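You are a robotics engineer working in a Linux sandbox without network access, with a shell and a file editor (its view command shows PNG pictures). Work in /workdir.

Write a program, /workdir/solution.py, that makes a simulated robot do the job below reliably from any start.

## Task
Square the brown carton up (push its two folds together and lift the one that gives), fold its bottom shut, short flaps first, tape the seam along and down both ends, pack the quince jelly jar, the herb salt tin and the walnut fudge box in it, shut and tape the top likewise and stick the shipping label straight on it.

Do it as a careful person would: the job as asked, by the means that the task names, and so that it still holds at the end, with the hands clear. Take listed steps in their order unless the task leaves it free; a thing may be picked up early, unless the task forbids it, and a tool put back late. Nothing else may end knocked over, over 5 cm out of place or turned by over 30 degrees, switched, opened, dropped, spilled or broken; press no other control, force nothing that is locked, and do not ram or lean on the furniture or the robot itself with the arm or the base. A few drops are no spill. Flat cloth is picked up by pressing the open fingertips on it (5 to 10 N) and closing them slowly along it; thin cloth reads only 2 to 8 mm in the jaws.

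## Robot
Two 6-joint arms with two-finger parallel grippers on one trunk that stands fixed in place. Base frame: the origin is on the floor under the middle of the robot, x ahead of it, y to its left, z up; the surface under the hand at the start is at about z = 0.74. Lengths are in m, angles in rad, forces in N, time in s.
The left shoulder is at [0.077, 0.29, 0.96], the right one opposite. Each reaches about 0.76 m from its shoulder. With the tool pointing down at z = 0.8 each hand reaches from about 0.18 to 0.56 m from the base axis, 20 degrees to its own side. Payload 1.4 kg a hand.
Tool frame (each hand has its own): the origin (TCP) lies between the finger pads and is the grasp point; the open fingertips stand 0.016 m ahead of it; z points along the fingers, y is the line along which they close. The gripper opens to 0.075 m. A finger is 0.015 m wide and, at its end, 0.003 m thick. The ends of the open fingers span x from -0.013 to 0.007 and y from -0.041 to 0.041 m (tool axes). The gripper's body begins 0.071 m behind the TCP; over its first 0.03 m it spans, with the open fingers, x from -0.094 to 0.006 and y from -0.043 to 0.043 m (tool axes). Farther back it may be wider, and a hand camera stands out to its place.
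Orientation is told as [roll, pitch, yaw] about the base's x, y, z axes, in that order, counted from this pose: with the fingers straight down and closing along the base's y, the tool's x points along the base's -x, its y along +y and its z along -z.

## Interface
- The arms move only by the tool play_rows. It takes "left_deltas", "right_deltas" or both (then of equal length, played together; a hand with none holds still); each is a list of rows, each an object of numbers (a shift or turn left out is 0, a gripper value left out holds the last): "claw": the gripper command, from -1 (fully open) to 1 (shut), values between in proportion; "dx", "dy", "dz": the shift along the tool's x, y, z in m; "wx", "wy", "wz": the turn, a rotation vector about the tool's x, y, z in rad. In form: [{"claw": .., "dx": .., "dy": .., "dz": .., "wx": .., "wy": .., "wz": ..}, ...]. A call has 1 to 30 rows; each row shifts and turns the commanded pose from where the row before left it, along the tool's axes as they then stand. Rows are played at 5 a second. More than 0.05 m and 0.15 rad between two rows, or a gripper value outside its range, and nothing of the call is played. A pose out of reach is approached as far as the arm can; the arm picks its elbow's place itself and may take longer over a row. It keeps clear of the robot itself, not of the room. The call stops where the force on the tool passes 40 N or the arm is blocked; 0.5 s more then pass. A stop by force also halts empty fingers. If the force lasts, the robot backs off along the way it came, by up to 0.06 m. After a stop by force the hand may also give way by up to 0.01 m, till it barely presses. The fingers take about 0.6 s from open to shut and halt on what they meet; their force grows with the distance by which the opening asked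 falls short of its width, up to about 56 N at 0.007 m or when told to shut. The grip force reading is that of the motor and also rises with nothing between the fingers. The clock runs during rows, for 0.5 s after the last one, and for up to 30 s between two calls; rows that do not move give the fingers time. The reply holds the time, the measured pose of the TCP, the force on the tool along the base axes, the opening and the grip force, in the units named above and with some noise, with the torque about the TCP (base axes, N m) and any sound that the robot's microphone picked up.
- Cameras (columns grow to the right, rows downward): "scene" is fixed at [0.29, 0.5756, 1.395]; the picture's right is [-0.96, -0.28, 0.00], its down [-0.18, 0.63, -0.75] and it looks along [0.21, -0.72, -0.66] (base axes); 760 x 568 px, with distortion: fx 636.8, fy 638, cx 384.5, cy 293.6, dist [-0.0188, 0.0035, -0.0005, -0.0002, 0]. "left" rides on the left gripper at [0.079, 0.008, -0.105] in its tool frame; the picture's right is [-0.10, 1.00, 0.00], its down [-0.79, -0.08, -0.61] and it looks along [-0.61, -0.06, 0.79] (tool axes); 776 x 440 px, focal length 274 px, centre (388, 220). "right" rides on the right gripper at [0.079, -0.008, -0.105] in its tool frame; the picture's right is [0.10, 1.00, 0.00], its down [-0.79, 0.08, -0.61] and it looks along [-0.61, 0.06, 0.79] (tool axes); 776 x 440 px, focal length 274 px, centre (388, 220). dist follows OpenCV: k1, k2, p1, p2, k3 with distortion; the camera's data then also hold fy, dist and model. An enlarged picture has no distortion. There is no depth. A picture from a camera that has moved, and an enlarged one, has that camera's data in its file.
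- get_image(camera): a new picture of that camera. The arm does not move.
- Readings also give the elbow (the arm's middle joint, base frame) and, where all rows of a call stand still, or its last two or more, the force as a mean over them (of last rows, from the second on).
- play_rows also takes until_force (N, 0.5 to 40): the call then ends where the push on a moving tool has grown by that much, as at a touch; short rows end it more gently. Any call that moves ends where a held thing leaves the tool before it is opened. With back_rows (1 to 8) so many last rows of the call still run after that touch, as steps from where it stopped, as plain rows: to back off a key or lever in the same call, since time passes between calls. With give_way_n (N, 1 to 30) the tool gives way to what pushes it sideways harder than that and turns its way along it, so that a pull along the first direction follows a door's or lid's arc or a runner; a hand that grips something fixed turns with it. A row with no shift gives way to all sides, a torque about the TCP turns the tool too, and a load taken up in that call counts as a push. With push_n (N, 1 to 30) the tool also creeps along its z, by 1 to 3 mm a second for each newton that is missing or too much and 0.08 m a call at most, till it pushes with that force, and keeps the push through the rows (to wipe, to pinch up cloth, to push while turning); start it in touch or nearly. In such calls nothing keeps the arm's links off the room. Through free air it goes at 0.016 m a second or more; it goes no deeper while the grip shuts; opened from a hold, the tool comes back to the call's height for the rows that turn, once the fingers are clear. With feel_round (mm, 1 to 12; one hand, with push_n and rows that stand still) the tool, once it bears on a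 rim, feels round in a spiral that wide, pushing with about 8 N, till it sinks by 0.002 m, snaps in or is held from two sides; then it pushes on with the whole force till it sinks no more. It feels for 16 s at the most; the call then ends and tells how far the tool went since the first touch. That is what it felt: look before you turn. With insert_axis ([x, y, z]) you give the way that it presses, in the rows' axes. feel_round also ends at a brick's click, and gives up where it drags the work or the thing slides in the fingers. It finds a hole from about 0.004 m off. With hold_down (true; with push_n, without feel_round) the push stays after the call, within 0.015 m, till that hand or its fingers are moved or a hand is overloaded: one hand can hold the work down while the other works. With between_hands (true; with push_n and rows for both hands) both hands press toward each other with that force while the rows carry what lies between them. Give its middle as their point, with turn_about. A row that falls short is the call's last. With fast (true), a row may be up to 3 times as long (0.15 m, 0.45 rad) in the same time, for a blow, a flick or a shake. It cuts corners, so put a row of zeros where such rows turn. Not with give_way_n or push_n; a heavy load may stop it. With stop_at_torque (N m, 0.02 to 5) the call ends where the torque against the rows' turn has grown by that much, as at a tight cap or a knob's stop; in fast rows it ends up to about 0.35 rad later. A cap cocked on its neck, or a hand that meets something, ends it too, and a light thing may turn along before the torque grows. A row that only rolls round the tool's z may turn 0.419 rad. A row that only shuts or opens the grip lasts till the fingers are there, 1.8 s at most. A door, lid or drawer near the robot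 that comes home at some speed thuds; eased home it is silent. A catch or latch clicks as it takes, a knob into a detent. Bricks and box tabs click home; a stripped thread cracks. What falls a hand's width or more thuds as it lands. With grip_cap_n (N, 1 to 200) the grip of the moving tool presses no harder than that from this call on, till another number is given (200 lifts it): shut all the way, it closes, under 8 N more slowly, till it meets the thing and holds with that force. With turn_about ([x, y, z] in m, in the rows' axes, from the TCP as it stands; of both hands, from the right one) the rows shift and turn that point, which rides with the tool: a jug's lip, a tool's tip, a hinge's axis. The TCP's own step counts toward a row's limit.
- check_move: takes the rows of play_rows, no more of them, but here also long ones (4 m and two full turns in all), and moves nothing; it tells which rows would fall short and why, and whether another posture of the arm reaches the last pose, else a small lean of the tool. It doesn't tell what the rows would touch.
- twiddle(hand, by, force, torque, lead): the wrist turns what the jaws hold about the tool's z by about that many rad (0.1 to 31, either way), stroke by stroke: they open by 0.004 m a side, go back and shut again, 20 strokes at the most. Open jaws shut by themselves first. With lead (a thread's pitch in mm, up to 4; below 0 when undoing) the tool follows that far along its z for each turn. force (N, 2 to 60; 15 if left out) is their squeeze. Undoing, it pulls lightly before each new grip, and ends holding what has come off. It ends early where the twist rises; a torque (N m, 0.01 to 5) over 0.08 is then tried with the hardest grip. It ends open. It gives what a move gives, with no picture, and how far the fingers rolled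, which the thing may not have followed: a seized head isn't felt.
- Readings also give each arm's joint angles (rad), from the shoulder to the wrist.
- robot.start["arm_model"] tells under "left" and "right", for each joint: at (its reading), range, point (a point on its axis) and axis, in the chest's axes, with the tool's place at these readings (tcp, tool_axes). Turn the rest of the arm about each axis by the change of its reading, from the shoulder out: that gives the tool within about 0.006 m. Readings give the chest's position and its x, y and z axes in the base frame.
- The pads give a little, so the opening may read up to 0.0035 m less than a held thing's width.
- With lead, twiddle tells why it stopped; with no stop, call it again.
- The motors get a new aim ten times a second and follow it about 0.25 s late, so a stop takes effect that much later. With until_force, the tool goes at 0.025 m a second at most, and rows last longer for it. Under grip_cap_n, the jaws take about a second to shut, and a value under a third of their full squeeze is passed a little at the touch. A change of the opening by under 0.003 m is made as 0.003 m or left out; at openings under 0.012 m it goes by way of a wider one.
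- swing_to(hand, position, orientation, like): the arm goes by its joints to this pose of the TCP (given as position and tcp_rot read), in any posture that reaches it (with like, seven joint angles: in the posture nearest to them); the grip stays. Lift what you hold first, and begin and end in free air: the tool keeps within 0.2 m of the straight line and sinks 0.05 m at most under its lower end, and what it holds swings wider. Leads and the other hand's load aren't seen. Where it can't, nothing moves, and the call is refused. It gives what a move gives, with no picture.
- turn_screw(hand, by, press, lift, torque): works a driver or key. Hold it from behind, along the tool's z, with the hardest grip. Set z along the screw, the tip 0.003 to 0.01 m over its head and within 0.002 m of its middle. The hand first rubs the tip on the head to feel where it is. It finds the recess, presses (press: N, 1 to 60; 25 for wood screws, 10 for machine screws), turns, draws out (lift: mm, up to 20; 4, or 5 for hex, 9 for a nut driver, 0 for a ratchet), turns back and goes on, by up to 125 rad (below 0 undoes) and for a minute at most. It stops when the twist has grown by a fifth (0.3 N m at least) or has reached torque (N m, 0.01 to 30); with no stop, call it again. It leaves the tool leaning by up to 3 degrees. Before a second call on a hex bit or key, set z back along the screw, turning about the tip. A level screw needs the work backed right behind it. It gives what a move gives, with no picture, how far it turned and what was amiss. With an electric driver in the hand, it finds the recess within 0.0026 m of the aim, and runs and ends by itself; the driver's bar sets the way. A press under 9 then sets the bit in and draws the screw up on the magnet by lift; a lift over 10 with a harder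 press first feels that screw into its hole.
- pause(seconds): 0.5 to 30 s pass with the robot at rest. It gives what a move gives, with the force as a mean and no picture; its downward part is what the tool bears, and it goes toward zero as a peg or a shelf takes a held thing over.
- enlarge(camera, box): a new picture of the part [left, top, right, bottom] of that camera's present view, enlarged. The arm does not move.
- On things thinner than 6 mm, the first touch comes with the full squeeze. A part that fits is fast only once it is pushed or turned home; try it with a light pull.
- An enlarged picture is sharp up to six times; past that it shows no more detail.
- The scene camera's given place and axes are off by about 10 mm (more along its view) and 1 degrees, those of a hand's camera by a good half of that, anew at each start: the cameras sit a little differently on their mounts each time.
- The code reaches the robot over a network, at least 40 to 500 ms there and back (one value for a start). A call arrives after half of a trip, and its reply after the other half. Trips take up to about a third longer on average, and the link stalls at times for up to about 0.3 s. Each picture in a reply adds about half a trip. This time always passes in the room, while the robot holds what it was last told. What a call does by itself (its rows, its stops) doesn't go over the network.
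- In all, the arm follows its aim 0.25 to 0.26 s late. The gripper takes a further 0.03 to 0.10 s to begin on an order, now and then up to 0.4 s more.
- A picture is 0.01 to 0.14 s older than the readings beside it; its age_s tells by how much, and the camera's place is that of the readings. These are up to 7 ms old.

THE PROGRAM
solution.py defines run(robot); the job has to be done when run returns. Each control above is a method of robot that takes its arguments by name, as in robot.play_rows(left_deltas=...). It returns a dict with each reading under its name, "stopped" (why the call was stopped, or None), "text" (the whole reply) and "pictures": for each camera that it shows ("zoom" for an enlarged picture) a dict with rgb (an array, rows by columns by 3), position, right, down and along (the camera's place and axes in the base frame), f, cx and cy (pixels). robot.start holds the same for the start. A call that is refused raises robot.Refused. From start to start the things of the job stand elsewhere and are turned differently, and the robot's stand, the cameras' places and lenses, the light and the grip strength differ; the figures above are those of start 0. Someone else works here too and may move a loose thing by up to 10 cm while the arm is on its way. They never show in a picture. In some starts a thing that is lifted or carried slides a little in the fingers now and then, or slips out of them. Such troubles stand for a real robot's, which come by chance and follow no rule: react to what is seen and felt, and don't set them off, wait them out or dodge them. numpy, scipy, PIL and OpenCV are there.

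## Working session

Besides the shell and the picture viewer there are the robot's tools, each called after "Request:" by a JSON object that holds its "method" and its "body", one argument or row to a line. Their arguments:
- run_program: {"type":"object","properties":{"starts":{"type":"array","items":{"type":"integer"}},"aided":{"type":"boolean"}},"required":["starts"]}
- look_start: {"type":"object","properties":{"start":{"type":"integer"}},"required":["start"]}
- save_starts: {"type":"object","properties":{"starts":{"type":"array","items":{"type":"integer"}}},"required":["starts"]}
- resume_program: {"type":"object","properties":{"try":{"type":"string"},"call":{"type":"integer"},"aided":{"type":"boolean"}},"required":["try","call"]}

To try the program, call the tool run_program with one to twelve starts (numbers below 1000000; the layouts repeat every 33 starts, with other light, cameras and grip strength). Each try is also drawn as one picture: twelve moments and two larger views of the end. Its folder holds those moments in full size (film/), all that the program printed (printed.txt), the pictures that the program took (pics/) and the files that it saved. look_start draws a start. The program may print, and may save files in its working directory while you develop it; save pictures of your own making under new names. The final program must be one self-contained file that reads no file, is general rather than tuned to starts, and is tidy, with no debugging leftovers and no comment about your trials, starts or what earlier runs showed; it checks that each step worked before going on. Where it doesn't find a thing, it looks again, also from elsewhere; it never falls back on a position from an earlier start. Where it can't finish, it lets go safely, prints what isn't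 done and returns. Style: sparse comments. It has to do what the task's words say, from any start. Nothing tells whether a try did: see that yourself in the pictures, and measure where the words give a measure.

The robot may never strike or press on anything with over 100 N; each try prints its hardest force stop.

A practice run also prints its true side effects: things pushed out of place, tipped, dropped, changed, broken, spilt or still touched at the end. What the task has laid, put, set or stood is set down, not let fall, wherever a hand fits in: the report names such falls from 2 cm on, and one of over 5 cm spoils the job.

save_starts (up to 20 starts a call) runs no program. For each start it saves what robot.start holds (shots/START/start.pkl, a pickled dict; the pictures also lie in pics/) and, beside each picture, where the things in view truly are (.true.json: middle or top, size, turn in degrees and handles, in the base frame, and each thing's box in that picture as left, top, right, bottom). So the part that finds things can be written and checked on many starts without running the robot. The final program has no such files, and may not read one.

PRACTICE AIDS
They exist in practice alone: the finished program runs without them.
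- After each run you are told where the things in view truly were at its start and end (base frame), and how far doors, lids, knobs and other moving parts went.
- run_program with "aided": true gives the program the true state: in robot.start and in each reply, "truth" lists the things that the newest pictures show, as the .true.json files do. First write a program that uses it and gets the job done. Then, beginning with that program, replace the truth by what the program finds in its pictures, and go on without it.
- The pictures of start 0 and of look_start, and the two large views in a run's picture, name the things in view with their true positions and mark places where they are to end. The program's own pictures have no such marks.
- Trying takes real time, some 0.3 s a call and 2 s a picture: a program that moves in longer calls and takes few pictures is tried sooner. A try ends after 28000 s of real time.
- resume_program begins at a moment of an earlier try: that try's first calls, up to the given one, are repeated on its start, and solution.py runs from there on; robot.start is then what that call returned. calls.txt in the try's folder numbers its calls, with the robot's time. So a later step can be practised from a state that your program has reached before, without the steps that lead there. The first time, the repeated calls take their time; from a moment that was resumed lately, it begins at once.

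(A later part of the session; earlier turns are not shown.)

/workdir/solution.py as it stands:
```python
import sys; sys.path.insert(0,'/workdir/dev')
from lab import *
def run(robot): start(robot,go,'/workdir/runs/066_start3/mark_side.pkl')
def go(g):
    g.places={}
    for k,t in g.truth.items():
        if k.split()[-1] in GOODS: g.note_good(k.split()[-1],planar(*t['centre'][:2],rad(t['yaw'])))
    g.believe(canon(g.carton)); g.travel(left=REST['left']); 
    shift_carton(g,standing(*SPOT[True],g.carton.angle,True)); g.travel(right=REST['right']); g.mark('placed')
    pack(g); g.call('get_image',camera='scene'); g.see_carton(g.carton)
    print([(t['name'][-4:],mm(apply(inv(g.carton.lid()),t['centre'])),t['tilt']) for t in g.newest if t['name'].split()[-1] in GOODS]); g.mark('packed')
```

```bash
cd /workdir; cat dev/vis.py; cat dev/mot.py | head -120; cat dev/exp.py; cat tmp/t5.py; cat tmp/o1.py; cat tmp/l2.py; cat tmp/s4.py | head -30
```

```text
import cv2
from scipy.ndimage import map_coordinates
from mot import *
TABLE=0.74
def project(p,X,T=None):
    Y=pt(inv(p['T'] if T is None else T),X); z=np.maximum(Y[...,2:],1e-3)
    return Y[...,:2]/z*p['f']+[p['cx'],p['cy']]
def rays(p,uv,T=None):
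    T=p['T'] if T is None else T; uv=np.asarray(uv,float)
    d=np.concatenate([(uv-[p['cx'],p['cy']])/p['f'],np.ones(uv.shape[:-1]+(1,))],-1)
    return d@T[:3,:3].T
def onplane(p,uv,z):
    d=rays(p,uv); o=p['T'][:3,3]; return o+d*((z-o[2])/np.minimum(d[...,2:],-1e-3))
def undist(p):
    if p.get('dist') is None: return p
    K=np.array([[p['f'],0,p['cx']],[0,p.get('fy',p['f']),p['cy']],[0,0,1]]); K2=K.copy(); K2[1,1]=p['f']
    q=dict(p); q['rgb']=cv2.undistort(p['rgb'],K,np.array(p['dist'],float),None,K2); q['dist']=None; return q
def topdown(p,z,box,res=.002):
    xs=np.arange(box[0],box[2],res); ys=np.arange(box[1],box[3],res)
    G=np.stack(np.broadcast_arrays(xs[:,None],ys[None],z),-1); uv=project(p,G).astype(np.float32)
    return cv2.remap(p['rgb'],uv[...,0],uv[...,1],cv2.INTER_LINEAR)

# ---- hand shape
PROFILE=np.array([[.007,.016,.003],[-.002,.016,.003],[.007,0,.005],[-.018,0,.005],[.007,-.02,.012],[-.038,-.02,.012],[.007,-.037,.02],[-.057,-.037,.02],[.007,-.052,.025],[-.093,-.052,.025],[.007,-.066,.025],[-.093,-.066,.025]])
def corners(lo,hi): return np.array([[x,y,z] for x in (lo[0],hi[0]) for y in (lo[1],hi[1]) for z in (lo[2],hi[2])])
def hand_parts(width):
    parts=[]
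    for s in (-1,1):
        for k in range(0,10,2):
            P=PROFILE[k:k+4]
            parts.append(np.array([[x,s*(width/2+t*u),z] for x,z,t in P for u in (0,1)]))
    parts.append(corners([-.097,-.043,-.087],[.007,.043,-.060]))
    parts.append(corners([-.073,-.029,-.2],[-.015,.029,-.087]))
    return parts
def own_mask(p,hand,width,grow=9):
    m=np.zeros(p['rgb'].shape[:2],np.uint8); T=inv(p['T'])@p['hands'][hand]
    for P in hand_parts(width):
        Y=pt(T,P); Y=Y[Y[:,2]>.01]
        if len(Y)>2:
            uv=np.clip(Y[:,:2]/Y[:,2:]*p['f']+[p['cx'],p['cy']],-3000,3000)
            cv2.fillConvexPoly(m,cv2.convexHull(uv.astype(np.int32)),1)
    return cv2.dilate(m,np.ones((2*grow+1,)*2,np.uint8))>0

def solve(f,x,steps=4,eps=1e-5):
    """Gauss-Newton; f gives residuals in sigmas and the count of those that may be outliers."""
    x=np.array(x,float)
    for _ in range(steps):
        r,n=f(x); w=np.ones(len(r)); w[:n]=1/(1+r[:n]**2)
        J=np.array([f(x+eps*e)[0]-r for e in np.eye(len(x))]).T/eps
        x-=np.linalg.solve(J.T@(J*w[:,None]),J.T@(w*r))
    return x

def seg(a,b,n,step=.008):
    a,b=np.array(a,float),np.array(b,float); k=max(2,int(np.linalg.norm(b-a)/step))
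    P=a+(b-a)*((np.arange(k)+.5)/k)[:,None]
    return np.c_[P,np.tile((b-a)/np.linalg.norm(b-a),(k,1)),np.tile(n,(k,1))]
def flat_edges():
    z=lambda x:.0075+.005*min(1,(x+.105)/.145)
    E=[seg([-.105,-.046,z(-.105)],[-.105,.046,z(-.105)],[-1,0,0]),seg([.25,-.05,z(1)],[.25,.05,z(1)],[1,0,0])]
    for s in (-1,1):
        for x,n,y in ((-.1015,-1,.12),(.2465,1,.124)): E.append(seg([x,s*.057,z(x)],[x,s*y,z(x)],[n,0,0]))
        E.append(seg([-.098,s*.1225,z(-.098)],[.034,s*.1225,z(.034)],[0,s,0]))
        E.append(seg([.047,s*.1265,z(1)],[.243,s*.1265,z(1)],[0,s,0]))
    return np.vstack(E)
def moved(E,T): return np.c_[pt(T,E[:,:3]),E[:,3:6]@T[:3,:3].T,E[:,6:9]@T[:3,:3].T]
def find_edges(p,F,E,reach,least,signed=True):
    """Strongest step of F across each model edge: (index, pixel, outward normal)."""
    uv=project(p,E[:,:3]); t=project(p,E[:,:3]+E[:,3:6]*.001)-uv; t/=np.linalg.norm(t,axis=1)[:,None]+1e-9
    n=t[:,::-1]*[1,-1]; n*=np.where(((project(p,E[:,:3]+E[:,6:9]*.001)-uv)*n).sum(1)<0,-1,1)[:,None]
    s=np.arange(-reach-1,reach+1.01,.5)
    G=uv[:,None,None]+s[None,:,None,None]*n[:,None,None]+np.arange(-2,3)[None,None,:,None]*t[:,None,None]
    V=map_coordinates(F,[G[...,1],G[...,0]],order=1,cval=np.nan).mean(2)
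    D=V[:,:-4]-V[:,4:]
    if not signed: D=np.abs(D)
    seen=np.isfinite(D[:,D.shape[1]//2]); D=np.nan_to_num(D)
    k=np.clip((D*(1-.4*(s[2:-2]/reach)**2)).argmax(1),1,D.shape[1]-2); i=np.arange(len(D))
    a,b,c=D[i,k-1],D[i,k],D[i,k+1]
    ok=seen&(b>least)&(b>=a)&(b>=c)&(a!=0)&(c!=0)
    off=s[k+2]+.25*(a-c)/np.minimum(a-2*b+c,-1e-9)
    return np.flatnonzero(ok),(uv+off[:,None]*n)[ok],n[ok],seen
def logred(p):
    F=np.log(cv2.GaussianBlur(p['rgb'][...,0].astype(np.float32),(0,0),.6)+8); F[p['mask']]=np.nan; return F
def planar(x,z=TABLE): return pose(rz(x[2]),[x[0],x[1],z])

SIGMA=np.r_[np.radians([.7,.8,1,1.5,2,4]),[.006]*3,np.radians([.5]*3)]
def camera_of(p,y):
    return fk(p['cam'],p['q']+y[:6])@pose(rotv(y[9:12]),y[6:9])@p['mount']
def matches(pics):
    sift=cv2.SIFT_create(1500,contrastThreshold=0.012); K=[];D=[];out=[]
    for p in pics:
        k,d=sift.detectAndCompute(cv2.cvtColor(p['rgb'],cv2.COLOR_RGB2GRAY),(~p['mask']).astype(np.uint8))
        K.append(rays(p,np.array([x.pt for x in k])-.25+PIX,np.eye(4))); D.append(np.sqrt(d/d.sum(1,keepdims=True)))
    for i in range(len(pics)):
        for j in range(i):
            S=D[i]@D[j].T; o=np.argpartition(-S,1,axis=1)[:,:2]; r=np.arange(len(S))
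            d=2-2*S[r[:,None],o]
            a=np.flatnonzero((d[:,0]<.6*d[:,1])&(S.argmax(0)[o[:,0]]==r)); u,v=K[i][a],K[j][o[a,0]]
            ok=np.abs(skew(pics[i]['T'],pics[j]['T'],u,v))<.15; u,v=u[ok],v[ok]
            if len(u)<12: continue
            _,m=cv2.findEssentialMat(u[:,:2],v[:,:2],np.eye(3),cv2.RANSAC,.999,1.2/pics[i]['f'])
            if m is not None and m.sum()>=10:
                k=np.flatnonzero(m); k=k[::1+len(k)//60]; out.append((i,j,u[k],v[k]))
    return out
PIX=0.0
def skew(A,B,u,v):
    u=u@A[:3,:3].T; v=v@B[:3,:3].T; t=B[:3,3]-A[:3,3]
    a,b=np.cross(t,u),np.cross(t,v)
    return (a*v).sum(1)/np.sqrt((a*a+b*b).sum(1))
def nudge(T,v): return T@pose(rotv(v[3:]),v[:3])
def calibrate(pics,M,x,rounds,carton,fix=0):
    """x: joint offsets and camera mount of each arm, then the flat carton's x, y and yaw."""
    E=flat_edges(); N=len(pics); col={'left':0,'right':12}; e=1e-6; I=np.eye(6)*e; x=x.copy()
    loose=np.r_[[.0007]*3,[.002]*3]
    for sigma,reach in rounds:
        terms=[]
        for i,j,u,v in M:
            terms.append(((i,j),lambda A,B,u=u,v=v:skew(A,B,u,v)*pics[0]['f'],.6))
        for i,p in enumerate(pics if carton else []):
            W=moved(E,planar(x[24:])); d=W[:,:3]-p['T'][:3,3]
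            far=np.flatnonzero((d*W[:,6:]).sum(1)/np.linalg.norm(d,axis=1)>-.12)
            k,uv,n,_=find_edges(p,logred(p),W[far],reach,.12)
            terms.append(((i,N),lambda A,B,p=p,P=E[far[k],:3],uv=uv,n=n:((project(p,pt(B,P),A)-uv)*n).sum(1),.5))
        for _ in range(2):
            C=[p['T'] for p in pics]+[planar(x[24:])]
            H=np.zeros((6*N+30,)*2); g=np.zeros(6*N+30); left=[]
            def add(idx,J,r,w): H[np.ix_(idx,idx)]+=J.T@(J*w[:,None]); g[idx]+=J.T@(w*r)
            for (i,j),f,share in terms:
                r=f(C[i],C[j]); left.append(np.abs(r))
                J=np.array([f(nudge(C[i],d),C[j])-r for d in I]+[f(C[i],nudge(C[j],d))-r for d in I]).T/e
                add(np.r_[6*i:6*i+6,6*j:6*j+6],J,r,share/(sigma**2+r*r))
            for i,p in enumerate(pics):
                k=col[p['cam']]; y=x[k:k+12]
                def miss(y): D=inv(camera_of(p,y))@C[i]; return np.r_[D[:3,3],logr(D[:3,:3])]
                r=miss(y); J=np.c_[np.eye(6),np.array([miss(y+d)-r for d in np.eye(12)*e]).T/e]
                add(np.r_[6*i:6*i+6,6*N+6+k:6*N+18+k],J,r,loose**-2)
            add(np.r_[6*N+6:6*N+30],np.eye(24),x[:24],np.tile(SIGMA,2)**-2)
            add(np.r_[6*N:6*N+6],np.eye(6),np.zeros(6),np.array([1+fix,1+fix,1e12,1e12,1e12,1+fix]))
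            d=-np.linalg.solve(H,g)
            for i,p in enumerate(pics): p['T']=nudge(p['T'],d[6*i:6*i+6])
            x[:24]+=d[6*N+6:]; x[24:26]+=C[N][:2,:2]@d[6*N:6*N+2]; x[26]+=d[6*N+5]
    a=np.concatenate(left[:len(M)]); b=np.concatenate(left[len(M):]) if carton else np.zeros(1)
    return x,(np.median(a),np.median(b),len(a),len(b))
import numpy as np, pickle, os
from kin import *
np.set_printoptions(precision=4,suppress=True,linewidth=220)
HANDS=('left','right')
KP=np.array([80,80,80,10,10,10.])
FRIC=np.array([.005,.019,.016,.012,.011,.009])
_x=pickle.load(open('/workdir/dev/cal3.pkl','rb'))
CAL3={h:(_x[k:k+6],_x[k+6:k+9],_x[k+9:k+12]) for h,k in (('left',0),('right',12))}
def between(A,B,t):
    return pose(A[:3,:3]@rotv(logr(A[:3,:3].T@B[:3,:3])*t), A[:3,3]+(B[:3,3]-A[:3,3])*t)
def gap(A,B): return np.linalg.norm(A[:3,3]-B[:3,3]), np.linalg.norm(logr(A[:3,:3].T@B[:3,:3]))
def tool(z,x,p,at=(0,0,0)):
    z=np.array(z,float); z/=np.linalg.norm(z); x=np.array(x,float); x=x-z*(x@z); x/=np.linalg.norm(x)
    R=np.c_[x,np.cross(z,x),z]
    return pose(R,np.array(p,float)-R@np.array(at,float))
def tr(x=0,y=0,z=0): return pose(np.eye(3),[x,y,z])
def rot(R): return pose(R,[0,0,0])
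def pt(T,p): return np.asarray(p,float)@T[:3,:3].T+T[:3,3]
def camT(p):
    u,_,v=np.linalg.svd(np.c_[p['right'],p['down'],p['along']]); return pose(u@v,p['position'])
class Rig:
    def __init__(s,robot,cal=CAL3):
        s.robot=robot; s.n=0; s.log=[]; s.shots=[]
        s.last=robot.start; s.truth={}
        s.note(robot.start)
        s.off={h:cal[h][0] for h in HANDS}; s.mnt={h:pose(rotv(cal[h][2]),cal[h][1]) for h in HANDS}
        s.cmd={};s.aim={};s.lag={};s.bias={};s.extra={};s.force={};s.at={h:np.array([.003,0,.016]) for h in HANDS}
        if 'left_position' in robot.start:
            for h in HANDS: s.sync(h)
    def sync(s,h):
        s.cmd[h]=s.read(h); s.aim[h]=s.now(h); s.lag[h]=np.zeros(6); s.bias[h]=np.zeros(6); s.extra[h]=np.zeros(6); s.force[h]=np.zeros(3)
    def note(s,r):
        for t in r.get('truth',[]): s.truth[t['name'].replace('brown carton ','')]=dict(t,n=s.n)
        if 'left_position' in r: s.last=r
    def call(s,name,**k):
        r=getattr(s.robot,name)(**k); s.n+=1; s.note(r); return r
    def read(s,h): return pose(rpy(s.last[h+'_tcp_rot']),s.last[h+'_position'])
    def q(s,h): return ik(h,s.read(h))[0]+s.off[h]
    def now(s,h): return fk(h,s.q(h))
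    def rec(s,tag):
        s.log.append(dict(n=s.n,tag=tag,cmd=dict(s.cmd),aim=dict(s.aim),lag=dict(s.lag),r={k:v for k,v in s.last.items() if k not in('pictures','truth','arm_model')}))
    def rows(s,h,T,comp):
        q=ik(h,T)[0]; d=q-ik(h,s.aim[h])[0]; s.aim[h]=T
        s.lag[h]=np.clip(s.lag[h]+d/.002,-1,1); s.extra[h]=s.extra[h]*np.exp(-np.abs(d)/.05)
        F=s.force[h]; ff=jac(h,q).T@np.r_[F,np.cross(T[:3,:3]@s.at[h],F)]/KP
        C=fk(h,q-s.off[h]+s.lag[h]*FRIC*comp+s.bias[h]+s.extra[h]+ff); D=inv(s.cmd[h])@C
        v=np.r_[D[:3,3],logr(D[:3,:3])]; k=max(1,np.linalg.norm(v[:3])/.0499,np.linalg.norm(v[3:])/.1499); v/=k
        s.cmd[h]=s.cmd[h]@pose(rotv(v[3:]),v[:3])
        return dict(zip(('dx','dy','dz','wx','wy','wz'),map(float,v)))
    def play(s,paths,claws={},comp=1.0,forces={},**opt):
        n=max(len(p) for p in paths.values()); F0=dict(s.force)
        if os.environ.get('DRY'):
            import world
            S=world.solids(s.truth); S.update(getattr(s,'solids',{})); w={h:(1-claws[h])*.0375 if h in claws else s.last[h+'_width'] for h in HANDS}; worst={}
            for i in range(n):
                for k,v in world.clearances(S,{h:paths[h][min(i,len(paths[h])-1)] if h in paths else s.aim[h] for h in HANDS},w).items(): worst[k]=min(worst.get(k,1),v)
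            bad={k:round(v*1000) for k,v in worst.items() if v<.006}
            if bad: print('CLOSE',s.n+1,bad)
        for a in range(0,n,30):
            rows={}
            for h,p in paths.items():
                out=[]
                for i in range(a,min(n,a+30)):
                    if h in forces: s.force[h]=F0[h]+(np.array(forces[h],float)-F0[h])*(i+1)/n
                    row=s.rows(h,p[min(i,len(p)-1)],comp)
                    if h in claws: row['claw']=float(claws[h])
                    out.append(row)
                rows[h+'_deltas']=out
            t0=s.last.get('time',0); r=s.call('play_rows',**rows,**opt)
            s.rec('play')
            extra=[l for l in r['text'].split('\n') if l.strip() and not any(l.startswith(k) for k in ('time','left_','right_','chest','left joints','right joints','stopped'))]
            if extra: print('TEXT',s.n,len(out),round(r['time']-t0,1),' / '.join(extra)[:400])
            assert not any('out of reach' in k for k in r),'OUT OF REACH'
            if r['stopped']:
                print('STOP',s.n,r['stopped'])
                for h in paths: s.sync(h)
                return r['stopped']
    def timed(s,P,v,w,ease=True):
        c=np.r_[0,np.cumsum([max(d/v,a/w,1e-6) for d,a in map(gap,P,P[1:])])]
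        for n in range(1,999):
            k=np.arange(n); sp=np.minimum(1,np.minimum((k+1)/2,(n-k)**1.5/8)) if ease else np.ones(n)
            if sp.sum()>=c[-1] or (n>=3 and c[-1]<.3): break
        u=np.interp(np.cumsum(sp)/sp.sum()*c[-1],c,np.arange(len(c)))
        return [between(P[min(int(t),len(P)-2)],P[min(int(t),len(P)-2)+1],t-min(int(t),len(P)-2)) for t in u]
    def line(s,h,goals,v=0.035,w=0.11): return s.timed([s.aim[h]]+goals,v,w)
    def jline(s,h,B,v=0.04,w=0.12):
        qa,_=ik(h,s.aim[h]); qb,m=ik(h,B)
        assert m>0,(h,qb,m)
        return s.timed([fk(h,qa+(qb-qa)*t) for t in np.linspace(0,1,30)],v,w)
    def home(s,h,T):
        C=fk(h,ik(h,T)[0]-s.off[h])
        s.call('swing_to',hand=h,position=C[:3,3].tolist(),orientation=Rotation.from_matrix(C[:3,:3]@DOWN).as_euler('xyz').tolist())
        s.sync(h); s.cmd[h]=C; s.aim[h]=T
    def press(s,n=4,claws={},**forces): return s.play({h:[s.aim[h]]*n for h in forces},claws,forces=forces)
    def move(s,v=0.035,w=0.11,claws={},opt={},forces={},**goals):
        paths={h:s.line(h,g if isinstance(g,list) else [g],v,w) for h,g in goals.items()}
        for h,p in paths.items():
            m=[ik(h,T)[1] for T in p]
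            assert min(m)>0,('UNREACHABLE',h,min(m),ik(h,p[np.argmin(m)])[0],p[np.argmin(m)][:3,3])
        return s.play(paths,claws,forces=forces,**opt)
    def jmove(s,claws={},**goals):
        return s.play({h:s.jline(h,g) for h,g in goals.items()},claws)
    def trim(s,*hands,n=2,tol=.002):
        for i in range(n):
            hs=[h for h in hands if gap(s.now(h),s.aim[h])[0]>tol or gap(s.now(h),s.aim[h])[1]>.015]
            if not hs: return
            for h in hs:
                e=ik(h,s.aim[h])[0]-s.q(h); big=np.abs(e)>.002; same=np.sign(e)*s.lag[h]>.9
                s.extra[h]=np.where(big,np.where(same,s.extra[h]+e,0),s.extra[h]); s.lag[h]=np.where(big,np.sign(e),s.lag[h])
            s.play({h:[s.aim[h]]*2 for h in hs})
    def grip(s,h,c,**opt): return s.play({h:[s.aim[h]]},{h:c},**opt)
    def shot(s,cam,p):
        p=dict(p); T=camT(p)
        if cam!='scene': T=s.now(cam)@s.mnt[cam]@inv(s.read(cam))@T
        p['T']=T; p['cam']=cam; p['n']=s.n; p['hands']={h:s.now(h) for h in HANDS}; p['truth']={k:v for k,v in s.truth.items() if v['n']==s.n}
        s.shots.append(p); return p
    def pic(s,cam): return s.shot(cam,s.call('get_image',camera=cam)['pictures'][cam])
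    def zoom(s,cam,box): return s.shot(cam,s.call('enlarge',camera=cam,box=[int(b) for b in box])['pictures']['zoom'])
    def zoomat(s,P,size):
        p=s.scene; X=pt(inv(camT(p)),P); u=X[:2]/X[2]*p['f']+[p['cx'],p['cy']]; w=size/X[2]*p['f']/2
from world import *
TP=(.003,0,.016)
def start(robot,go,mark=None):
    g=Rig(robot)
    if mark and not os.environ.get('DRY'): g.load(mark)
    elif mark:
        g.load(mark); robot.T=dict(g.cmd)
    else:
        g.scene={k:v for k,v in robot.start['pictures']['scene'].items() if k!='rgb'}
    try: go(g)
    except SystemExit as e: print(e)
    finally: g.save()
def flatC(g):
    c=g.truth['brown carton']; return pose(rz(np.radians(c['yaw'])),[*c['centre'][:2],.74])
def look(g,tag,hands=HANDS,cam='scene'): g.show(tag,hands); g.pic(cam); g.state()
def brief(g,tag,hands=HANDS):
    g.pic('scene'); t=g.truth; c=t['brown carton']
    o=f"[{g.n}] {tag}"
    for h in hands: o+=f" {h[0]}:e={np.round((g.now(h)-g.aim[h])[:3,3]*1000).astype(int)} F={np.round(g.last[h+'_force']).astype(int)}"
    w=[v['now'] if 'back' not in k else 180-v['now'] for k,v in t.items() if 'wall' in k and v['n']==g.n]
    print(o,'c',c['centre'],c['yaw'],c['tilt'],'wall',w[:1])

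ez=np.array([0,0,1.])
def arc(th,r=.145,d=0): th=np.radians(th); return .105+r*np.cos(th)+d*np.sin(th),.0035+r*np.sin(th)-d*np.cos(th)
def fresh(g):
    n=max(t['n'] for t in g.truth.values() if 'now' in t); return {k:t for k,t in g.truth.items() if t['n']==n}
def theta(g):
    n,w=max((v['n'],v['now'] if 'back' not in k else round(180-v['now'],1)) for k,v in g.truth.items() if 'wall' in k); return w
def cartonT(g):
    th=np.radians(theta(g)); u=np.array([np.cos(th),0,np.sin(th)]); n=np.array([np.sin(th),0,-np.cos(th)]); X=np.array([1.,0,0]); Y=np.array([0,1.,0])
    mid={'front':np.array([0,0,.00175]),'right':[.105,0,.0035]+.0725*u+.00175*n,'back':[0,0,.00525]+.145*u,'left':[-.105,0,.0035]+.0725*u-.00175*n}
    ax={'front':-X,'right':-u,'back':X,'left':u}; P=[];Q=[];A=[];B=[]
    for k,t in fresh(g).items():
        w=k.split()
        if k=='brown carton': P.append(mid['front']); Q.append(t['centre'])
        elif w[-1]=='wall': P.append(mid[w[0]]); Q.append(t['centre']); A.append(-Y); B.append(t['axis'])
        elif w[-1]=='flap':
            s=1 if w[1]=='top' else -1
            P.append(mid[w[0]]+Y*s*(.053 if w[0] in('front','back') else .049)); Q.append(t['pivot']); A.append(-s*ax[w[0]]); B.append(t['axis'])
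    P,Q=np.array(P),np.array(Q); R=Rotation.align_vectors(np.r_[Q-Q.mean(0),np.array(B)*.07],np.r_[P-P.mean(0),np.array(A)*.07])[0].as_matrix()
    return pose(R,Q.mean(0)-R@P.mean(0))
def flaps(g): return ' '.join(f"{k.split()[0][0]}{k.split()[1][0]}={t['now']:.0f}" for k,t in sorted(fresh(g).items(),key=lambda a:a[0].split()[::-1]) if 'flap' in k and abs(t['now'])>1.5)
def rel(g,tag,hands=HANDS,cam='scene'):
    g.pic(cam); C=cartonT(g); o=f"[{g.n}] {tag}"
    for h in hands: o+=f" {h[0]}:{np.round(pt(inv(C)@g.now(h),TP)*1000).astype(int)} e={np.round(C[:3,:3].T@(g.now(h)-g.aim[h])[:3,3]*1000).astype(int)}"
    print(o,'c',C[:3,3].round(3),np.round(Rotation.from_matrix(C[:3,:3]).as_euler('xyz',degrees=True)).astype(int),'wall',theta(g),flaps(g))

def deg(a): return np.radians(a)
def tube(C,th=90,fl={}):
    """Panels of the carton as solids; fl: flap angles by key like 'rb'."""
    t=deg(th); u=np.array([np.cos(t),0,np.sin(t)]); X=np.array([1.,0,0]); Y=np.array([0,1.,0]); A=np.array([-.105,0,.0035]); B=-A*[1,1,-1]; S={}
    for k,o,d,L,h in (('f',A,X,.21,.053),('r',B,u,.145,.049),('b',B+.145*u,-X,.21,.053),('l',A+.145*u,-u,.145,.049)):
        W=C@pose(np.c_[d,Y,np.cross(d,Y)],o); S[k+'w']=box(W,[0,-h,-.0035],[L,h,0])
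        for e,s in (('b',-1),('t',1)):
            F=W@pose(rx(s*deg(fl.get(k+e,0))),[0,s*h,0]); S[k+e]=box(F,[.0035,min(0,s*.0735),-.0035],[L-.0035,max(0,s*.0735),0])
    return S

MOUNT={h:pose(np.linalg.svd(np.array([[s*.1,1,0],[-.79,s*.08,-.61],[-.61,s*.06,.79]]).T)[0]@np.linalg.svd(np.array([[s*.1,1,0],[-.79,s*.08,-.61],[-.61,s*.06,.79]]).T)[2],[.079,-s*.008,-.105]) for h,s in SIDE.items()}
def viewpose(g,h,target,d,dist,S={}):
    d=np.array(d,float); d/=np.linalg.norm(d); best=(-9,None); S=dict(solids(g.truth),**S)
    for u in (-.5,0,.5):
      for v in (-.5,-.3):
        B=tool([u,v,1],[1,0,0],[0,0,0])[:3,:3]
        for a in np.arange(0,6.28,.3):
            T=pose(tool(d,[.3,.5,.1],[0,0,0])[:3,:3]@rz(a)@B.T,target-d*dist)@inv(g.mnt[h]@MOUNT[h])
            m=ik(h,T)[1]
            if m<.08: continue
            c=min(min(clearances(S,{h:T},{h:.075}).values()),pt(T,TP)[2]-.76)
            sc=min(m,.4)+min(c,.03)*20-abs(u)*.2
            if c>.012 and sc>best[0]: best=(sc,T)
    return best[1]
def closeup(g,h,target,size):
    p=g.pic(h); u=project(p,target); w=size/np.linalg.norm(target-p['T'][:3,3])*p['f']/2
    u=np.clip(u,[w,w*.75],[776-w,440-w*.75]); return g.zoom(h,[u[0]-w,u[1]-w*.75,u[0]+w,u[1]+w*.75])

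DRY=bool(os.environ.get('DRY'))
def need(ok,what):
    if not DRY and not ok: raise SystemExit('FAILED '+what)
def seen(g,C): return C if DRY else cartonT(g)
def flap(g,k):
    n={'l':'left','r':'right','f':'front','b':'back'}[k[0]]+(' bottom' if k[1]=='b' else ' top')+' flap'; return g.truth[n]['now']
def upright(x,y,yaw,flipped=True):
    """Carton frame of a squared carton standing at x,y; yaw = pull direction (toward its left end)."""
    if flipped: return pose(rz(deg(yaw)),[x,y,.74])@pose(np.array([[-1,0,0],[0,0,-1],[0,-1,0.]]),[0,.076,.1265])
import sys,time; sys.path.insert(0,'/workdir/dev')
import vis
from vis import *
pics,truth,st=pickle.load(open('../runs/005_start3/pics.pkl','rb'))
def prep(sel):
    P=[]
    for h,n,p,l in sel:
        p=dict(p); T=pose(rpy(l['r'][h+'_tcp_rot']),l['r'][h+'_position'])
        p.update(cam=h,q=ik(h,T)[0],T=camT(p),hands={h:T}); p['mount']=inv(T)@p['T']; p['mask']=own_mask(p,h,.075,25); P.append(p)
    return P

ref=None
for sel,dc,fix in ((pics,0,1e12),(pics,0,0),(pics[0::4],0,0),(pics[1::4],0,0),(pics[0::3],0,0),(pics[1::3],0,0),(pics[2::3],0,0)):
    t=time.time(); P=prep(sel)
    M=matches(P); x=np.r_[np.zeros(24),.445,-.167,-np.pi/2]
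    x,q=calibrate(P,M,x,[(15,0),(4,0),(1,0)],False)
    x,q=calibrate(P,M,x,[(3,14),(1.5,5),(.7,3),(.5,2)],True,fix); print(len(P),len(M),np.round(q,3),round(time.time()-t),x[24:26],np.degrees(x[26]).round(2))
    if ref is None: ref=x; pickle.dump(x,open('/workdir/dev/cal3.pkl','wb'))
    for k,h,p in ((0,'left',[.43,-.06,.76]),(12,'right',[.445,-.42,.76])):
        q=ik(h,pose(rz(-.5*(h=='left'))@ry(-.3)@DOWN,p))[0]
        D=inv(planar(x[24:]))@fk(h,q+x[k:k+6]); D0=inv(planar(ref[24:]))@fk(h,q+ref[k:k+6])
        print('   ',np.degrees(x[k:k+6]).round(2),(x[k+6:k+9]*1000).round(1),np.degrees(x[k+9:k+12]).round(2),'tcp err',((D-D0)[:3,3]*1000).round(1))
import sys; sys.path.insert(0,'/workdir/dev')
from lab import *
import json
g=pickle.load(open('runs/053_start3/mark_half.pkl','rb')); B=g['keep']['B']; HG=g['keep']['HG']; G=g['arms']['right'].now()@inv(HG); c=g['carton']
j=json.load(open('runs/053_start3/pics/178_zoom.json')); im=cv2.imread('runs/053_start3/pics/178_zoom.png')
T=pose(np.c_[j['right'],j['down'],j['along']],j['position'])
def pr(X): Y=apply(inv(T),X); return Y[...,:2]/Y[...,2:]*j['f']+[j['cx'],j['cy']]
def poly(X,col,closed=True): cv2.polylines(im,[pr(np.array(X)).astype(np.int32)],closed,col,1,cv2.LINE_AA)
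for n,F,lo,hi in c.panels():
    if n[1]=='bottom' and n[0] in('front','back'): poly(apply(F,[[x,y,lo[2]] for x,y in ((lo[0],lo[1]),(hi[0],lo[1]),(hi[0],hi[1]),(lo[0],hi[1]))]),(0,255,0))
for z in (0.005,.029,.053): poly(apply(G,rings(ROLLER,.012,[z],24)),(255,255,0))
for z in (0.005,.053): poly(apply(G,rings([.037,.0075],.0545,[z],48)),(255,0,255))
cv2.imwrite('tmp/a.png',im); print(apply(inv(B)@G,ROLLER),(inv(B)@G)[:3,:3].round(3))
import json,numpy as np
for n in range(33):
    T={}
    for c in ['scene','left','right']:
        for t in json.load(open(f'/workdir/shots/{n}/pics/000_{c}.true.json'))['things']: T[t['name']]=t
    out=f'{n:2d}'
    for k,v in T.items():
        s=k.split()[-1]
        if 'centre' in v and s in('carton','jar','tin','box','label','gun','stand') :
            out+=f" {s[:3]}({v['centre'][0]*1000:.0f},{v['centre'][1]*1000:.0f}"+(f",{v['yaw']:.0f})" if s not in('jar','tin') else ')')
    print(out)
    if n==3:
        for k,v in T.items():
            if 'carton' not in k: print('     ',v)
import sys; sys.path[:0]=['/workdir/dev','/workdir/tmp']
from lab import *
import json
def truth(n):
    T={}
    for c in ['scene','left','right']:
        for t in json.load(open(f'/workdir/shots/{n}/pics/000_{c}.true.json'))['things']: T[t['name']]=t
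    return T
PAD=np.array([.003,-OPEN/2,.011])
def flat(S): return {**FIXTURES,**{f'{a} {b}':v for a,p in S.items() for b,v in p.items()}}
def pin(c,S):
    L=[(l,f,p,s) for l in (25,32,40) for f in range(-20,66,8) for p in (-16,-8,0,8,16) for s in (-1,1)]
    O=np.array([rz(rad(p))@axes([np.tan(rad(f)),np.sin(rad(l)),-np.cos(rad(l))],s*EX) for l,f,p,s in L]); A=np.array(L)
    cost=abs(A[:,0]-32)*.01+abs(A[:,1]-14)*.004+abs(A[:,2])*.008
    P=hand_points(0); P=P[P[:,2]<-.01]
    k,m=best_of('left',pose(O,-O@TIP),[(at(c.frame,[.022,y,z]),flat(S)) for y,z in ((-.122,.004),(-.138,.012))],P,0,cost,.012); return L[k],round(m,2)
def pad(c,S):
    ts=[2,18,50,80,108]; st=[]
    for t in ts:
        a=rad(np.interp(t,[2,5,18,50,100],[22,23,40,40,22])); W=c.but(angle=rad(t)).wall('right')[0]
        st.append((pose(c.frame[:3,:3]@axes([-np.sin(a),0,-np.cos(a)],-EY),apply(W,[np.interp(t,[15,50],[.1415,.1285]),-.072,-CARD])),flat(S)))
    L=[(f,p,e) for f in range(-60,61,10) for p in (-16,-8,0,8,16) for e in (-8,0,8)]; A=np.array(L)
    O=np.array([rz(rad(p))@rx(rad(e))@ry(rad(f)) for f,p,e in L]); P=hand_points(OPEN); P=P[P[:,2]<-.01]
    k,m=best_of('right',pose(O,-O@PAD),st,P,0,abs(A[:,0])*.005+abs(A[:,1])*.008+abs(A[:,2])*.01,.012); return L[k],round(m,2)
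if __name__=='__main__':
  for n in range(33):
    T=truth(n)
    if 'brown carton' not in T: continue
    t=T['brown carton']; c=Carton(planar(*t['centre'][:2],rad(t['yaw'])),rad(2)); S=true_solids(T)
    print(n,t['centre'][:2],t['yaw'],str((pin(c,S),pad(c,S))).replace('np.float64',''))
```

```bash
cd /workdir; diff runs/044_start3/solution.py runs/047_start3/solution.py | head -40; cat runs/047_start3/printed.txt | cut -c1-220 | tail -22; cat runs/051_start3/printed.txt | cut -c1-220 | tail -22;  cat runs/052_start3/printed.txt | cut -c1-220 | tail -22; tail -5 runs/067_start3/printed.txt | cut -c1-250
```

```text
3,46c3
< def run(robot): start(robot,go,'/workdir/runs/035_start3/mark_half.pkl')
< REST=np.array([0,-.1,1.7,1.1,1.57,0])
< def pinches(slants,places,depth):
<     L=np.array([(a,u,s) for a in slants for u in places for s in (-1,1)]); a,u,s=L.T
<     z=np.c_[np.sin(rad(a)),-np.cos(rad(a)),0*a]; y=s[:,None]*EZ; R=np.stack([np.cross(y,z),y,z],-1)
<     return L,pose(R,np.c_[u,0*u+FLAP-depth,0*u]-R@TIP)
< EDGE=np.array([0,.053+FLAP,0])
< def tilted(E,t): return E@pose(rx(-t))@shift(-EDGE)
< def stage(g,c,k,bend,out=0,hand=None):
<     c=c.but(flaps={k:bend}); return c.flap(*k)@shift(EY*out),g.solids(hand,carton=c.solids(without=[k]))
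< def standing(c,M,yaw,th,up=0):
<     s=c.but(tilted(planar(0,0,yaw),np.pi/2),th); return s.but(shift([*(M-s.middle()[:2]),up])@s.frame)
< def go(g):
<     g.things['gun']=gun_solids(g.keep['G1'])
<     c=g.carton; k=('back','bottom'); j=('front','bottom'); E0=c.frame@shift(EDGE); th=c.angle
<     M=np.array([.45,-.18]); up=shift(EZ*.03); L,H=pinches(range(-48,49,8),(-.06,-.03,0,.03,.06),.035); P=hand_points(.02); best=(-9,); B=rad(-18)
<     for h,yaw,b0 in (('right',rad(135),rad(-40)),('right',rad(135),rad(-50))):
<         S=standing(c,M,yaw,th); E1=S.frame@shift(EDGE)@pose(rx(np.pi/2))
<         steps=[(tilted(E0,0),b0),(tilted(E0,B-b0),B),(up@tilted(between(E0,E1,.5),rad(50)),B),(up@tilted(E1,rad(72)),B),(tilted(E1,rad(72)),B),(S.frame,B)]
<         shear=[standing(c,M,yaw,rad(t),.006) for t in np.linspace(deg(th),150,12)]
<         A=c.flap(*k)@shift(EY*FLAP)@pose(rx(b0))@shift([0,-FLAP,-.022]); st=[(shift(EZ*.015-c.frame[:3,1]*.035)@A,g.solids(carton=c.solids([k])))]+[stage(g,c.but(F),k,b) for F,b in steps]+[stage(g,s,k,B) for s in (shear[5],shear[-1])]
<         i,m=best_of(h,H,st,P,0,abs(L[:,1])*2+abs(L[:,0])*.002,.012); print(h,L[i],m)
<         if m>best[0]: best=(m,h,yaw,S,steps,shear,H[i],A@H[i])
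<     m,h,yaw,S,steps,shear,HR,A=best; need(m>.3,'pinch'); o=other_of(h)
<     def R(F,b): return {h:c.but(F).flap(*k,b)@HR}
<     g['right'].point=TIP
<     g.travel(**{o:fk(o,REST),h:shift(EZ*.015-c.frame[:3,1]*.035)@A},jaws={h:OPEN,o:.05}); g.move(**{h:A},step=.015); g.peek('round',hands=[h])
<     b0=steps[0][1]; rel=np.linspace(-b0,0,7); path=[]; ws=[]
<     for r in rel:
<         t=(-b0-r)*.7; F=c.but(tilted(E0,t)).flap(*k,-(-b0-r)*.3); w=.035*np.sin(r)+.004
<         path.append(F@shift(EY*FLAP)@pose(rx(-r))@shift([0,-FLAP,-(w-.004)/2])@HR); ws.append(w)
<     g.play({h:[between(A,path[0],.5),path[0],path[0]]+path+[path[-1]]*2},{h:[ws[0]+.004]*3+ws[1:-1]+[0]}); g.peek('closed',hands=[h]); print(g[h].width)
<     g.move(**{h:[R(*s)[h] for s in steps[2:4]]},step=.03); g.peek('hang',hands=[h])
<     g.move(**R(*steps[4]),step=.02); g.move(**R(*steps[5]),step=.02); c2=g.peek('stand',S,hands=[h]); print('   want',describe(S)); g.mark('stand',HR=HR)
<     g.check(c2.frame[2,1]<-.9,'stand')
<     st=[stage(g,c2,j,B,d,o) for d in (.04,0)]+[stage(g,s,j,B) for s in (shear[5],shear[-1])]
<     i,m=best_of(o,H,st,P,0,abs(L[:,1])*2+abs(L[:,0])*.002,.012); print(o,L[i],m); HL=H[i]; why(o,HL,st,P)
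<     A=c2.flap(*j,0)@shift(EY*FLAP)@pose(rx(B))@shift(-EY*FLAP)@HL
<     g.travel(**{o:A@shift(-EZ*.05)},jaws={o:.06}); g.move(**{o:A},step=.02); g.move(**{o:c2.flap(*j,B)@HL},jaws={o:0}); g.peek('both'); print(g[o].width)
left [-24  24   1] 0.366037807003757
right [-32  12   1] 0.4006719301298405
left [-24  24   1] 0.366037807003757
right [-32  12   1] 0.4006719301298405
[78 123s] down mid=[ 453 -184  866] x=[-0.65  0.76  0.  ] y=[-0.  0. -1.] wall=87.4 bb=-6 fb=-4 lb=135 rb=134 ft=2 l:[ 71 -16  81] e=[-5 -8  2] r:[-67 -14  78] e=[-2 -6 -1]
[80 139s] down mid=[ 453 -184  866] x=[-0.65  0.76  0.  ] y=[-0.  0. -1.] wall=87.4 bb=-5 fb=-4 lb=136 rb=134 ft=2 l:[ 71 -16  81] e=[-5 -8  1] r:[-68 -14  78] e=[-3 -6 -1]
[82 141s] released mid=[ 453 -184  866] x=[-0.66  0.75  0.  ] y=[-0. -0. -1.] wall=87.3 bb=-5 fb=-4 lb=82 rb=80 ft=2 l:[ 60 -65  80] e=[0 0 2] r:[-52 -61  82] e=[-5  4  3]
MARK short call 82
left [48  0 -1] 0.6037078527135321
right [ 8 36  1] 0.7604728543189785
left [48  0 -1] 0.6037078527135321
right [ 8 36  1] 0.7604728543189785
[88 154s] there mid=[ 453 -184  866] x=[-0.66  0.75  0.  ] y=[-0.  0. -1.] wall=87.3 bb=-5 fb=-4 lb=82 rb=80 ft=2 l:[  60 -106  -21] e=[ 0  1 -1] r:[  32 -107  172] e=[ 1  1 -1]
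[91 157s] (8, 8) mid=[ 453 -185  866] x=[-0.66  0.75  0.  ] y=[-0.  0. -1.] wall=87.7 bb=3 fb=4 lb=82 rb=80 l:[  58 -109    6] e=[-1  0 -2] r:[  31 -106  147] e=[0 3 3]
[93 159s] (30, 30) mid=[ 456 -184  866] x=[-0.65  0.76  0.  ] y=[-0.  0. -1.] wall=89.6 bb=16 fb=14 lb=82 rb=81 ft=3 l:[  59 -107   16] e=[  0  -4 -15] r:[  28 -102  136] e=[-2  0  9]
[95 161s] (55, 55) mid=[ 467 -178  866] x=[-0.68  0.73 -0.  ] y=[-0. -0. -1.] wall=89.8 bb=18 fb=20 lb=82 rb=81 bt=-6 ft=9 l:[  57 -101   23] e=[ -3 -14 -37] r:[ 37 -91 136] e=[ 2 -4 17]
[97 163s] (55, 90) mid=[ 477 -169  863] x=[-0.68  0.73  0.  ] y=[-0.01 -0.01 -1.  ] wall=89.7 bb=17 fb=21 lb=82 rb=82 bt=-17 ft=20 l:[  57 -101   25] e=[ -4 -11 -49] r:[ 37 -85 137] e=[  3 -28  15]
FAILED fold
     p=[ 425 -209  907] z=[ 0.26  0.22 -0.94] q=[ 0.22  0.29  1.78  0.76  1.41 -0.47] m=0.77 carton ('front', 'bottom') 11
     p=[ 425 -209  907] z=[ 0.26  0.22 -0.94] q=[ 0.22  0.29  1.78  0.76  1.41 -0.47] m=0.77 carton ('front', 'bottom') 10
pinch [80.   -0.08 -1.  ] 0.7443871724911559
     p=[449 -67 981] z=[ 0.65 -0.74 -0.17] q=[ 0.72  0.31  2.12 -0.68  1.44 -0.02] m=0.86 table 30
     p=[419 -92 966] z=[ 0.73 -0.67 -0.13] q=[ 0.94  0.39  2.18 -0.86  1.77 -0.68] m=0.68 table 30
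     p=[ 405 -104  940] z=[ 0.77 -0.64 -0.06] q=[ 1.05  0.59  2.19 -1.15  1.93 -1.2 ] m=0.38 carton right 9
[89 154s] pinched mid=[ 452 -185  867] x=[-0.66  0.75  0.  ] y=[-0.  0. -1.] wall=87.1 bb=-5 fb=-4 lb=82 rb=80 ft=2 l:[  79 -107   -4] e=[-1  1  0] r:[  4 -91 129] e=[0 1 2]
0.0026
[91 157s] held mid=[ 453 -185  867] x=[-0.66  0.75  0.  ] y=[ 0.  0. -1.] wall=87.1 bb=-6 fb=-4 lb=114 rb=112 ft=2 l:[  80 -107   -3] e=[-1  1  0] r:[  4 -23 118] e=[0 2 7]
[93 159s] roll 25 mid=[ 453 -185  867] x=[-0.66  0.75 -0.  ] y=[ 0. -0. -1.] wall=87.1 bb=-6 fb=24 lb=115 rb=112 ft=2 l:[  80 -102   23] e=[ 1  1 -1] r:[  3 -21 117] e=[-1  4  7]
[95 162s] roll 50 mid=[ 453 -185  867] x=[-0.66  0.75 -0.  ] y=[ 0. -0. -1.] wall=87.1 bb=-6 fb=49 lb=115 rb=112 ft=2 l:[ 80 -87  44] e=[0 1 0] r:[  3 -20 117] e=[-1  4  7]
[97 164s] roll 78 mid=[ 453 -186  866] x=[-0.66  0.75  0.  ] y=[ 0.  0. -1.] wall=87.1 bb=-6 fb=78 lb=115 rb=112 ft=2 l:[ 81 -63  56] e=[0 2 1] r:[  3 -20 117] e=[-2  4  7]
[99 166s] out mid=[ 453 -186  866] x=[-0.66  0.75  0.  ] y=[ 0.  0. -1.] wall=87.3 bb=-6 fb=78 lb=98 rb=98 ft=2 l:[ 81 -62  56] e=[0 2 1] r:[  4 -79 131] e=[0 2 0]
MARK rolled call 99
pad [ 0 18  1] 0.9996111719693124
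     p=[ 400 -245 1025] z=[ 0.23  0.2  -0.95] q=[-0.04  0.17  1.51  1.24  1.36  0.84] m=0.30 table 30
     p=[ 414 -233  995] z=[ 0.23  0.2  -0.95] q=[-0.    0.21  1.58  1.12  1.36  0.87] m=0.42 table 30
     p=[ 444 -207  980] z=[ 0.23  0.2  -0.95] q=[0.07 0.33 1.49 1.07 1.38 0.94] m=0.46 table 30
     p=[ 457 -195  941] z=[ 0.23  0.2  -0.95] q=[0.1  0.39 1.56 0.94 1.39 0.97] m=0.60 carton ('front', 'bottom') 23
[103 174s] back 20 mid=[ 461 -177  867] x=[-0.69  0.73 -0.  ] y=[ 0. -0. -1.] wall=87.3 fb=78 lb=91 rb=92 ft=2 l:[ 81 -62  58] e=[ 1  2 -6] r:[  -2 -103  149] e=[0 3 5]
[105 176s] back 55 mid=[ 470 -166  866] x=[-0.72  0.7  -0.  ] y=[ 0. -0. -1.] wall=87.3 fb=78 lb=91 rb=88 ft=2 l:[ 80 -62  59] e=[  3   2 -16] r:[  0 -81 148] e=[ 2  5 16]
FAILED back
[103 177s] let go mid=[ 447 -186  866] x=[-0.69  0.73 -0.  ] y=[ 0.  0. -1.] wall=87.3 bb=-6 fb=45 lb=89 rb=84 ft=2 l:[124 -90  45] e=[0 0 0] r:[-285   48  545] e=[-1  0  0]
pinch [-80.     0.08   1.  ] 0.9117902923013664
     p=[ 325 -165  981] z=[ 0.68 -0.71 -0.17] q=[ 1.15  0.33  2.09 -0.66  1.9   0.06] m=0.88 table 30
     p=[ 354 -138  966] z=[ 0.6  -0.79 -0.13] q=[ 0.93  0.36  2.23 -0.88  1.57  0.71] m=0.66 carton ('front', 'bottom') 27
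     p=[ 367 -126  940] z=[ 0.56 -0.83 -0.06] q=[ 0.82  0.55  2.28 -1.2   1.41  1.22] m=0.33 carton right 11
[110 189s] roll 25 mid=[ 446 -187  867] x=[-0.67  0.74 -0.01] y=[ 0.01 -0.01 -1.  ] wall=88.9 bb=22 fb=40 lb=87 rb=85 ft=2 l:[  83 -101  128] e=[0 2 1]
[112 191s] roll 50 mid=[ 446 -187  868] x=[-0.68  0.73 -0.02] y=[ 0.01 -0.01 -1.  ] wall=89.6 bb=47 fb=40 lb=86 rb=87 ft=2 l:[ 81 -87 109] e=[0 1 1]
[114 194s] roll 78 mid=[ 448 -186  867] x=[-0.69  0.73 -0.01] y=[ 0.   -0.01 -1.  ] wall=88.2 bb=76 fb=40 lb=88 rb=89 ft=2 l:[ 85 -63  97] e=[-1  1  0]
[118 203s] let go mid=[ 440 -180  866] x=[-0.62  0.79  0.  ] y=[-0.  0. -1.] wall=87.8 bb=43 fb=40 lb=88 rb=88 ft=2 l:[124 -87 109] e=[0 2 1] r:[-337   47  517] e=[-2 -1  1]
MARK rolled call 118
hold [50.    0.04] 0.8214566500920614
     p=[ 410 -142 1005] z=[ 0.47 -0.6  -0.64] q=[ 0.9   0.54  1.24  0.49  1.57 -0.  ] m=0.63 carton ('front', 'bottom') 16
     p=[ 410 -142  935] z=[ 0.47 -0.6  -0.64] q=[ 0.9   0.57  1.48  0.22  1.57 -0.  ] m=0.95 table 30
     p=[ 410 -142  935] z=[ 0.47 -0.6  -0.64] q=[ 0.9   0.57  1.48  0.22  1.57 -0.  ] m=0.95 table 30
     p=[ 410 -142  935] z=[ 0.47 -0.6  -0.64] q=[ 0.9   0.57  1.48  0.22  1.57 -0.  ] m=0.95 table 30
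     p=[ 410 -142  935] z=[ 0.47 -0.6  -0.64] q=[ 0.9   0.57  1.48  0.22  1.57 -0.  ] m=0.95 table 30
     p=[ 410 -142  935] z=[ 0.47 -0.6  -0.64] q=[ 0.9   0.57  1.48  0.22  1.57 -0.  ] m=0.95 table 30
[122 209s] over mid=[ 440 -180  866] x=[-0.62  0.79  0.  ] y=[-0.  0. -1.] wall=87.8 bb=43 fb=40 lb=88 rb=88 ft=2 l:[39  0 51] e=[-1  0  1]
[124 211s] down mid=[ 439 -180  866] x=[-0.62  0.78  0.  ] y=[-0.  0. -1.] wall=87.8 bb=57 fb=56 lb=89 rb=89 ft=2 l:[42  1 29] e=[ 2  1 -7]
[126 213s] down mid=[ 439 -180  866] x=[-0.62  0.78  0.  ] y=[-0.  0. -1.] wall=87.8 bb=76 fb=76 lb=89 rb=89 ft=2 l:[44  1 11] e=[ 4  1 -8]
[128 216s] down mid=[ 439 -180  866] x=[-0.62  0.78  0.  ] y=[-0.  0. -1.] wall=87.8 bb=90 fb=90 lb=90 rb=90 ft=2 l:[39  2 -4] e=[-1  2 -4]
MARK held call 128
   good tin [0.327, -0.021, 0.77] 60.0 0 off [-3 -1]
[296 499s] stow mid=[ 463 -191  795] x=[-0.71  0.7   0.  ] y=[ 0.  0. -1.] wall=92.2 bt=90 ft=90 lt=90 rt=90
[304 514s] go mid=[ 463 -191  795] x=[-0.71  0.7   0.  ] y=[ 0.  0. -1.] wall=92.2 bt=90 ft=90 lt=90 rt=90
[(' tin', array([ 65,  27, -73]), 0)]
MARK packed call 304
```

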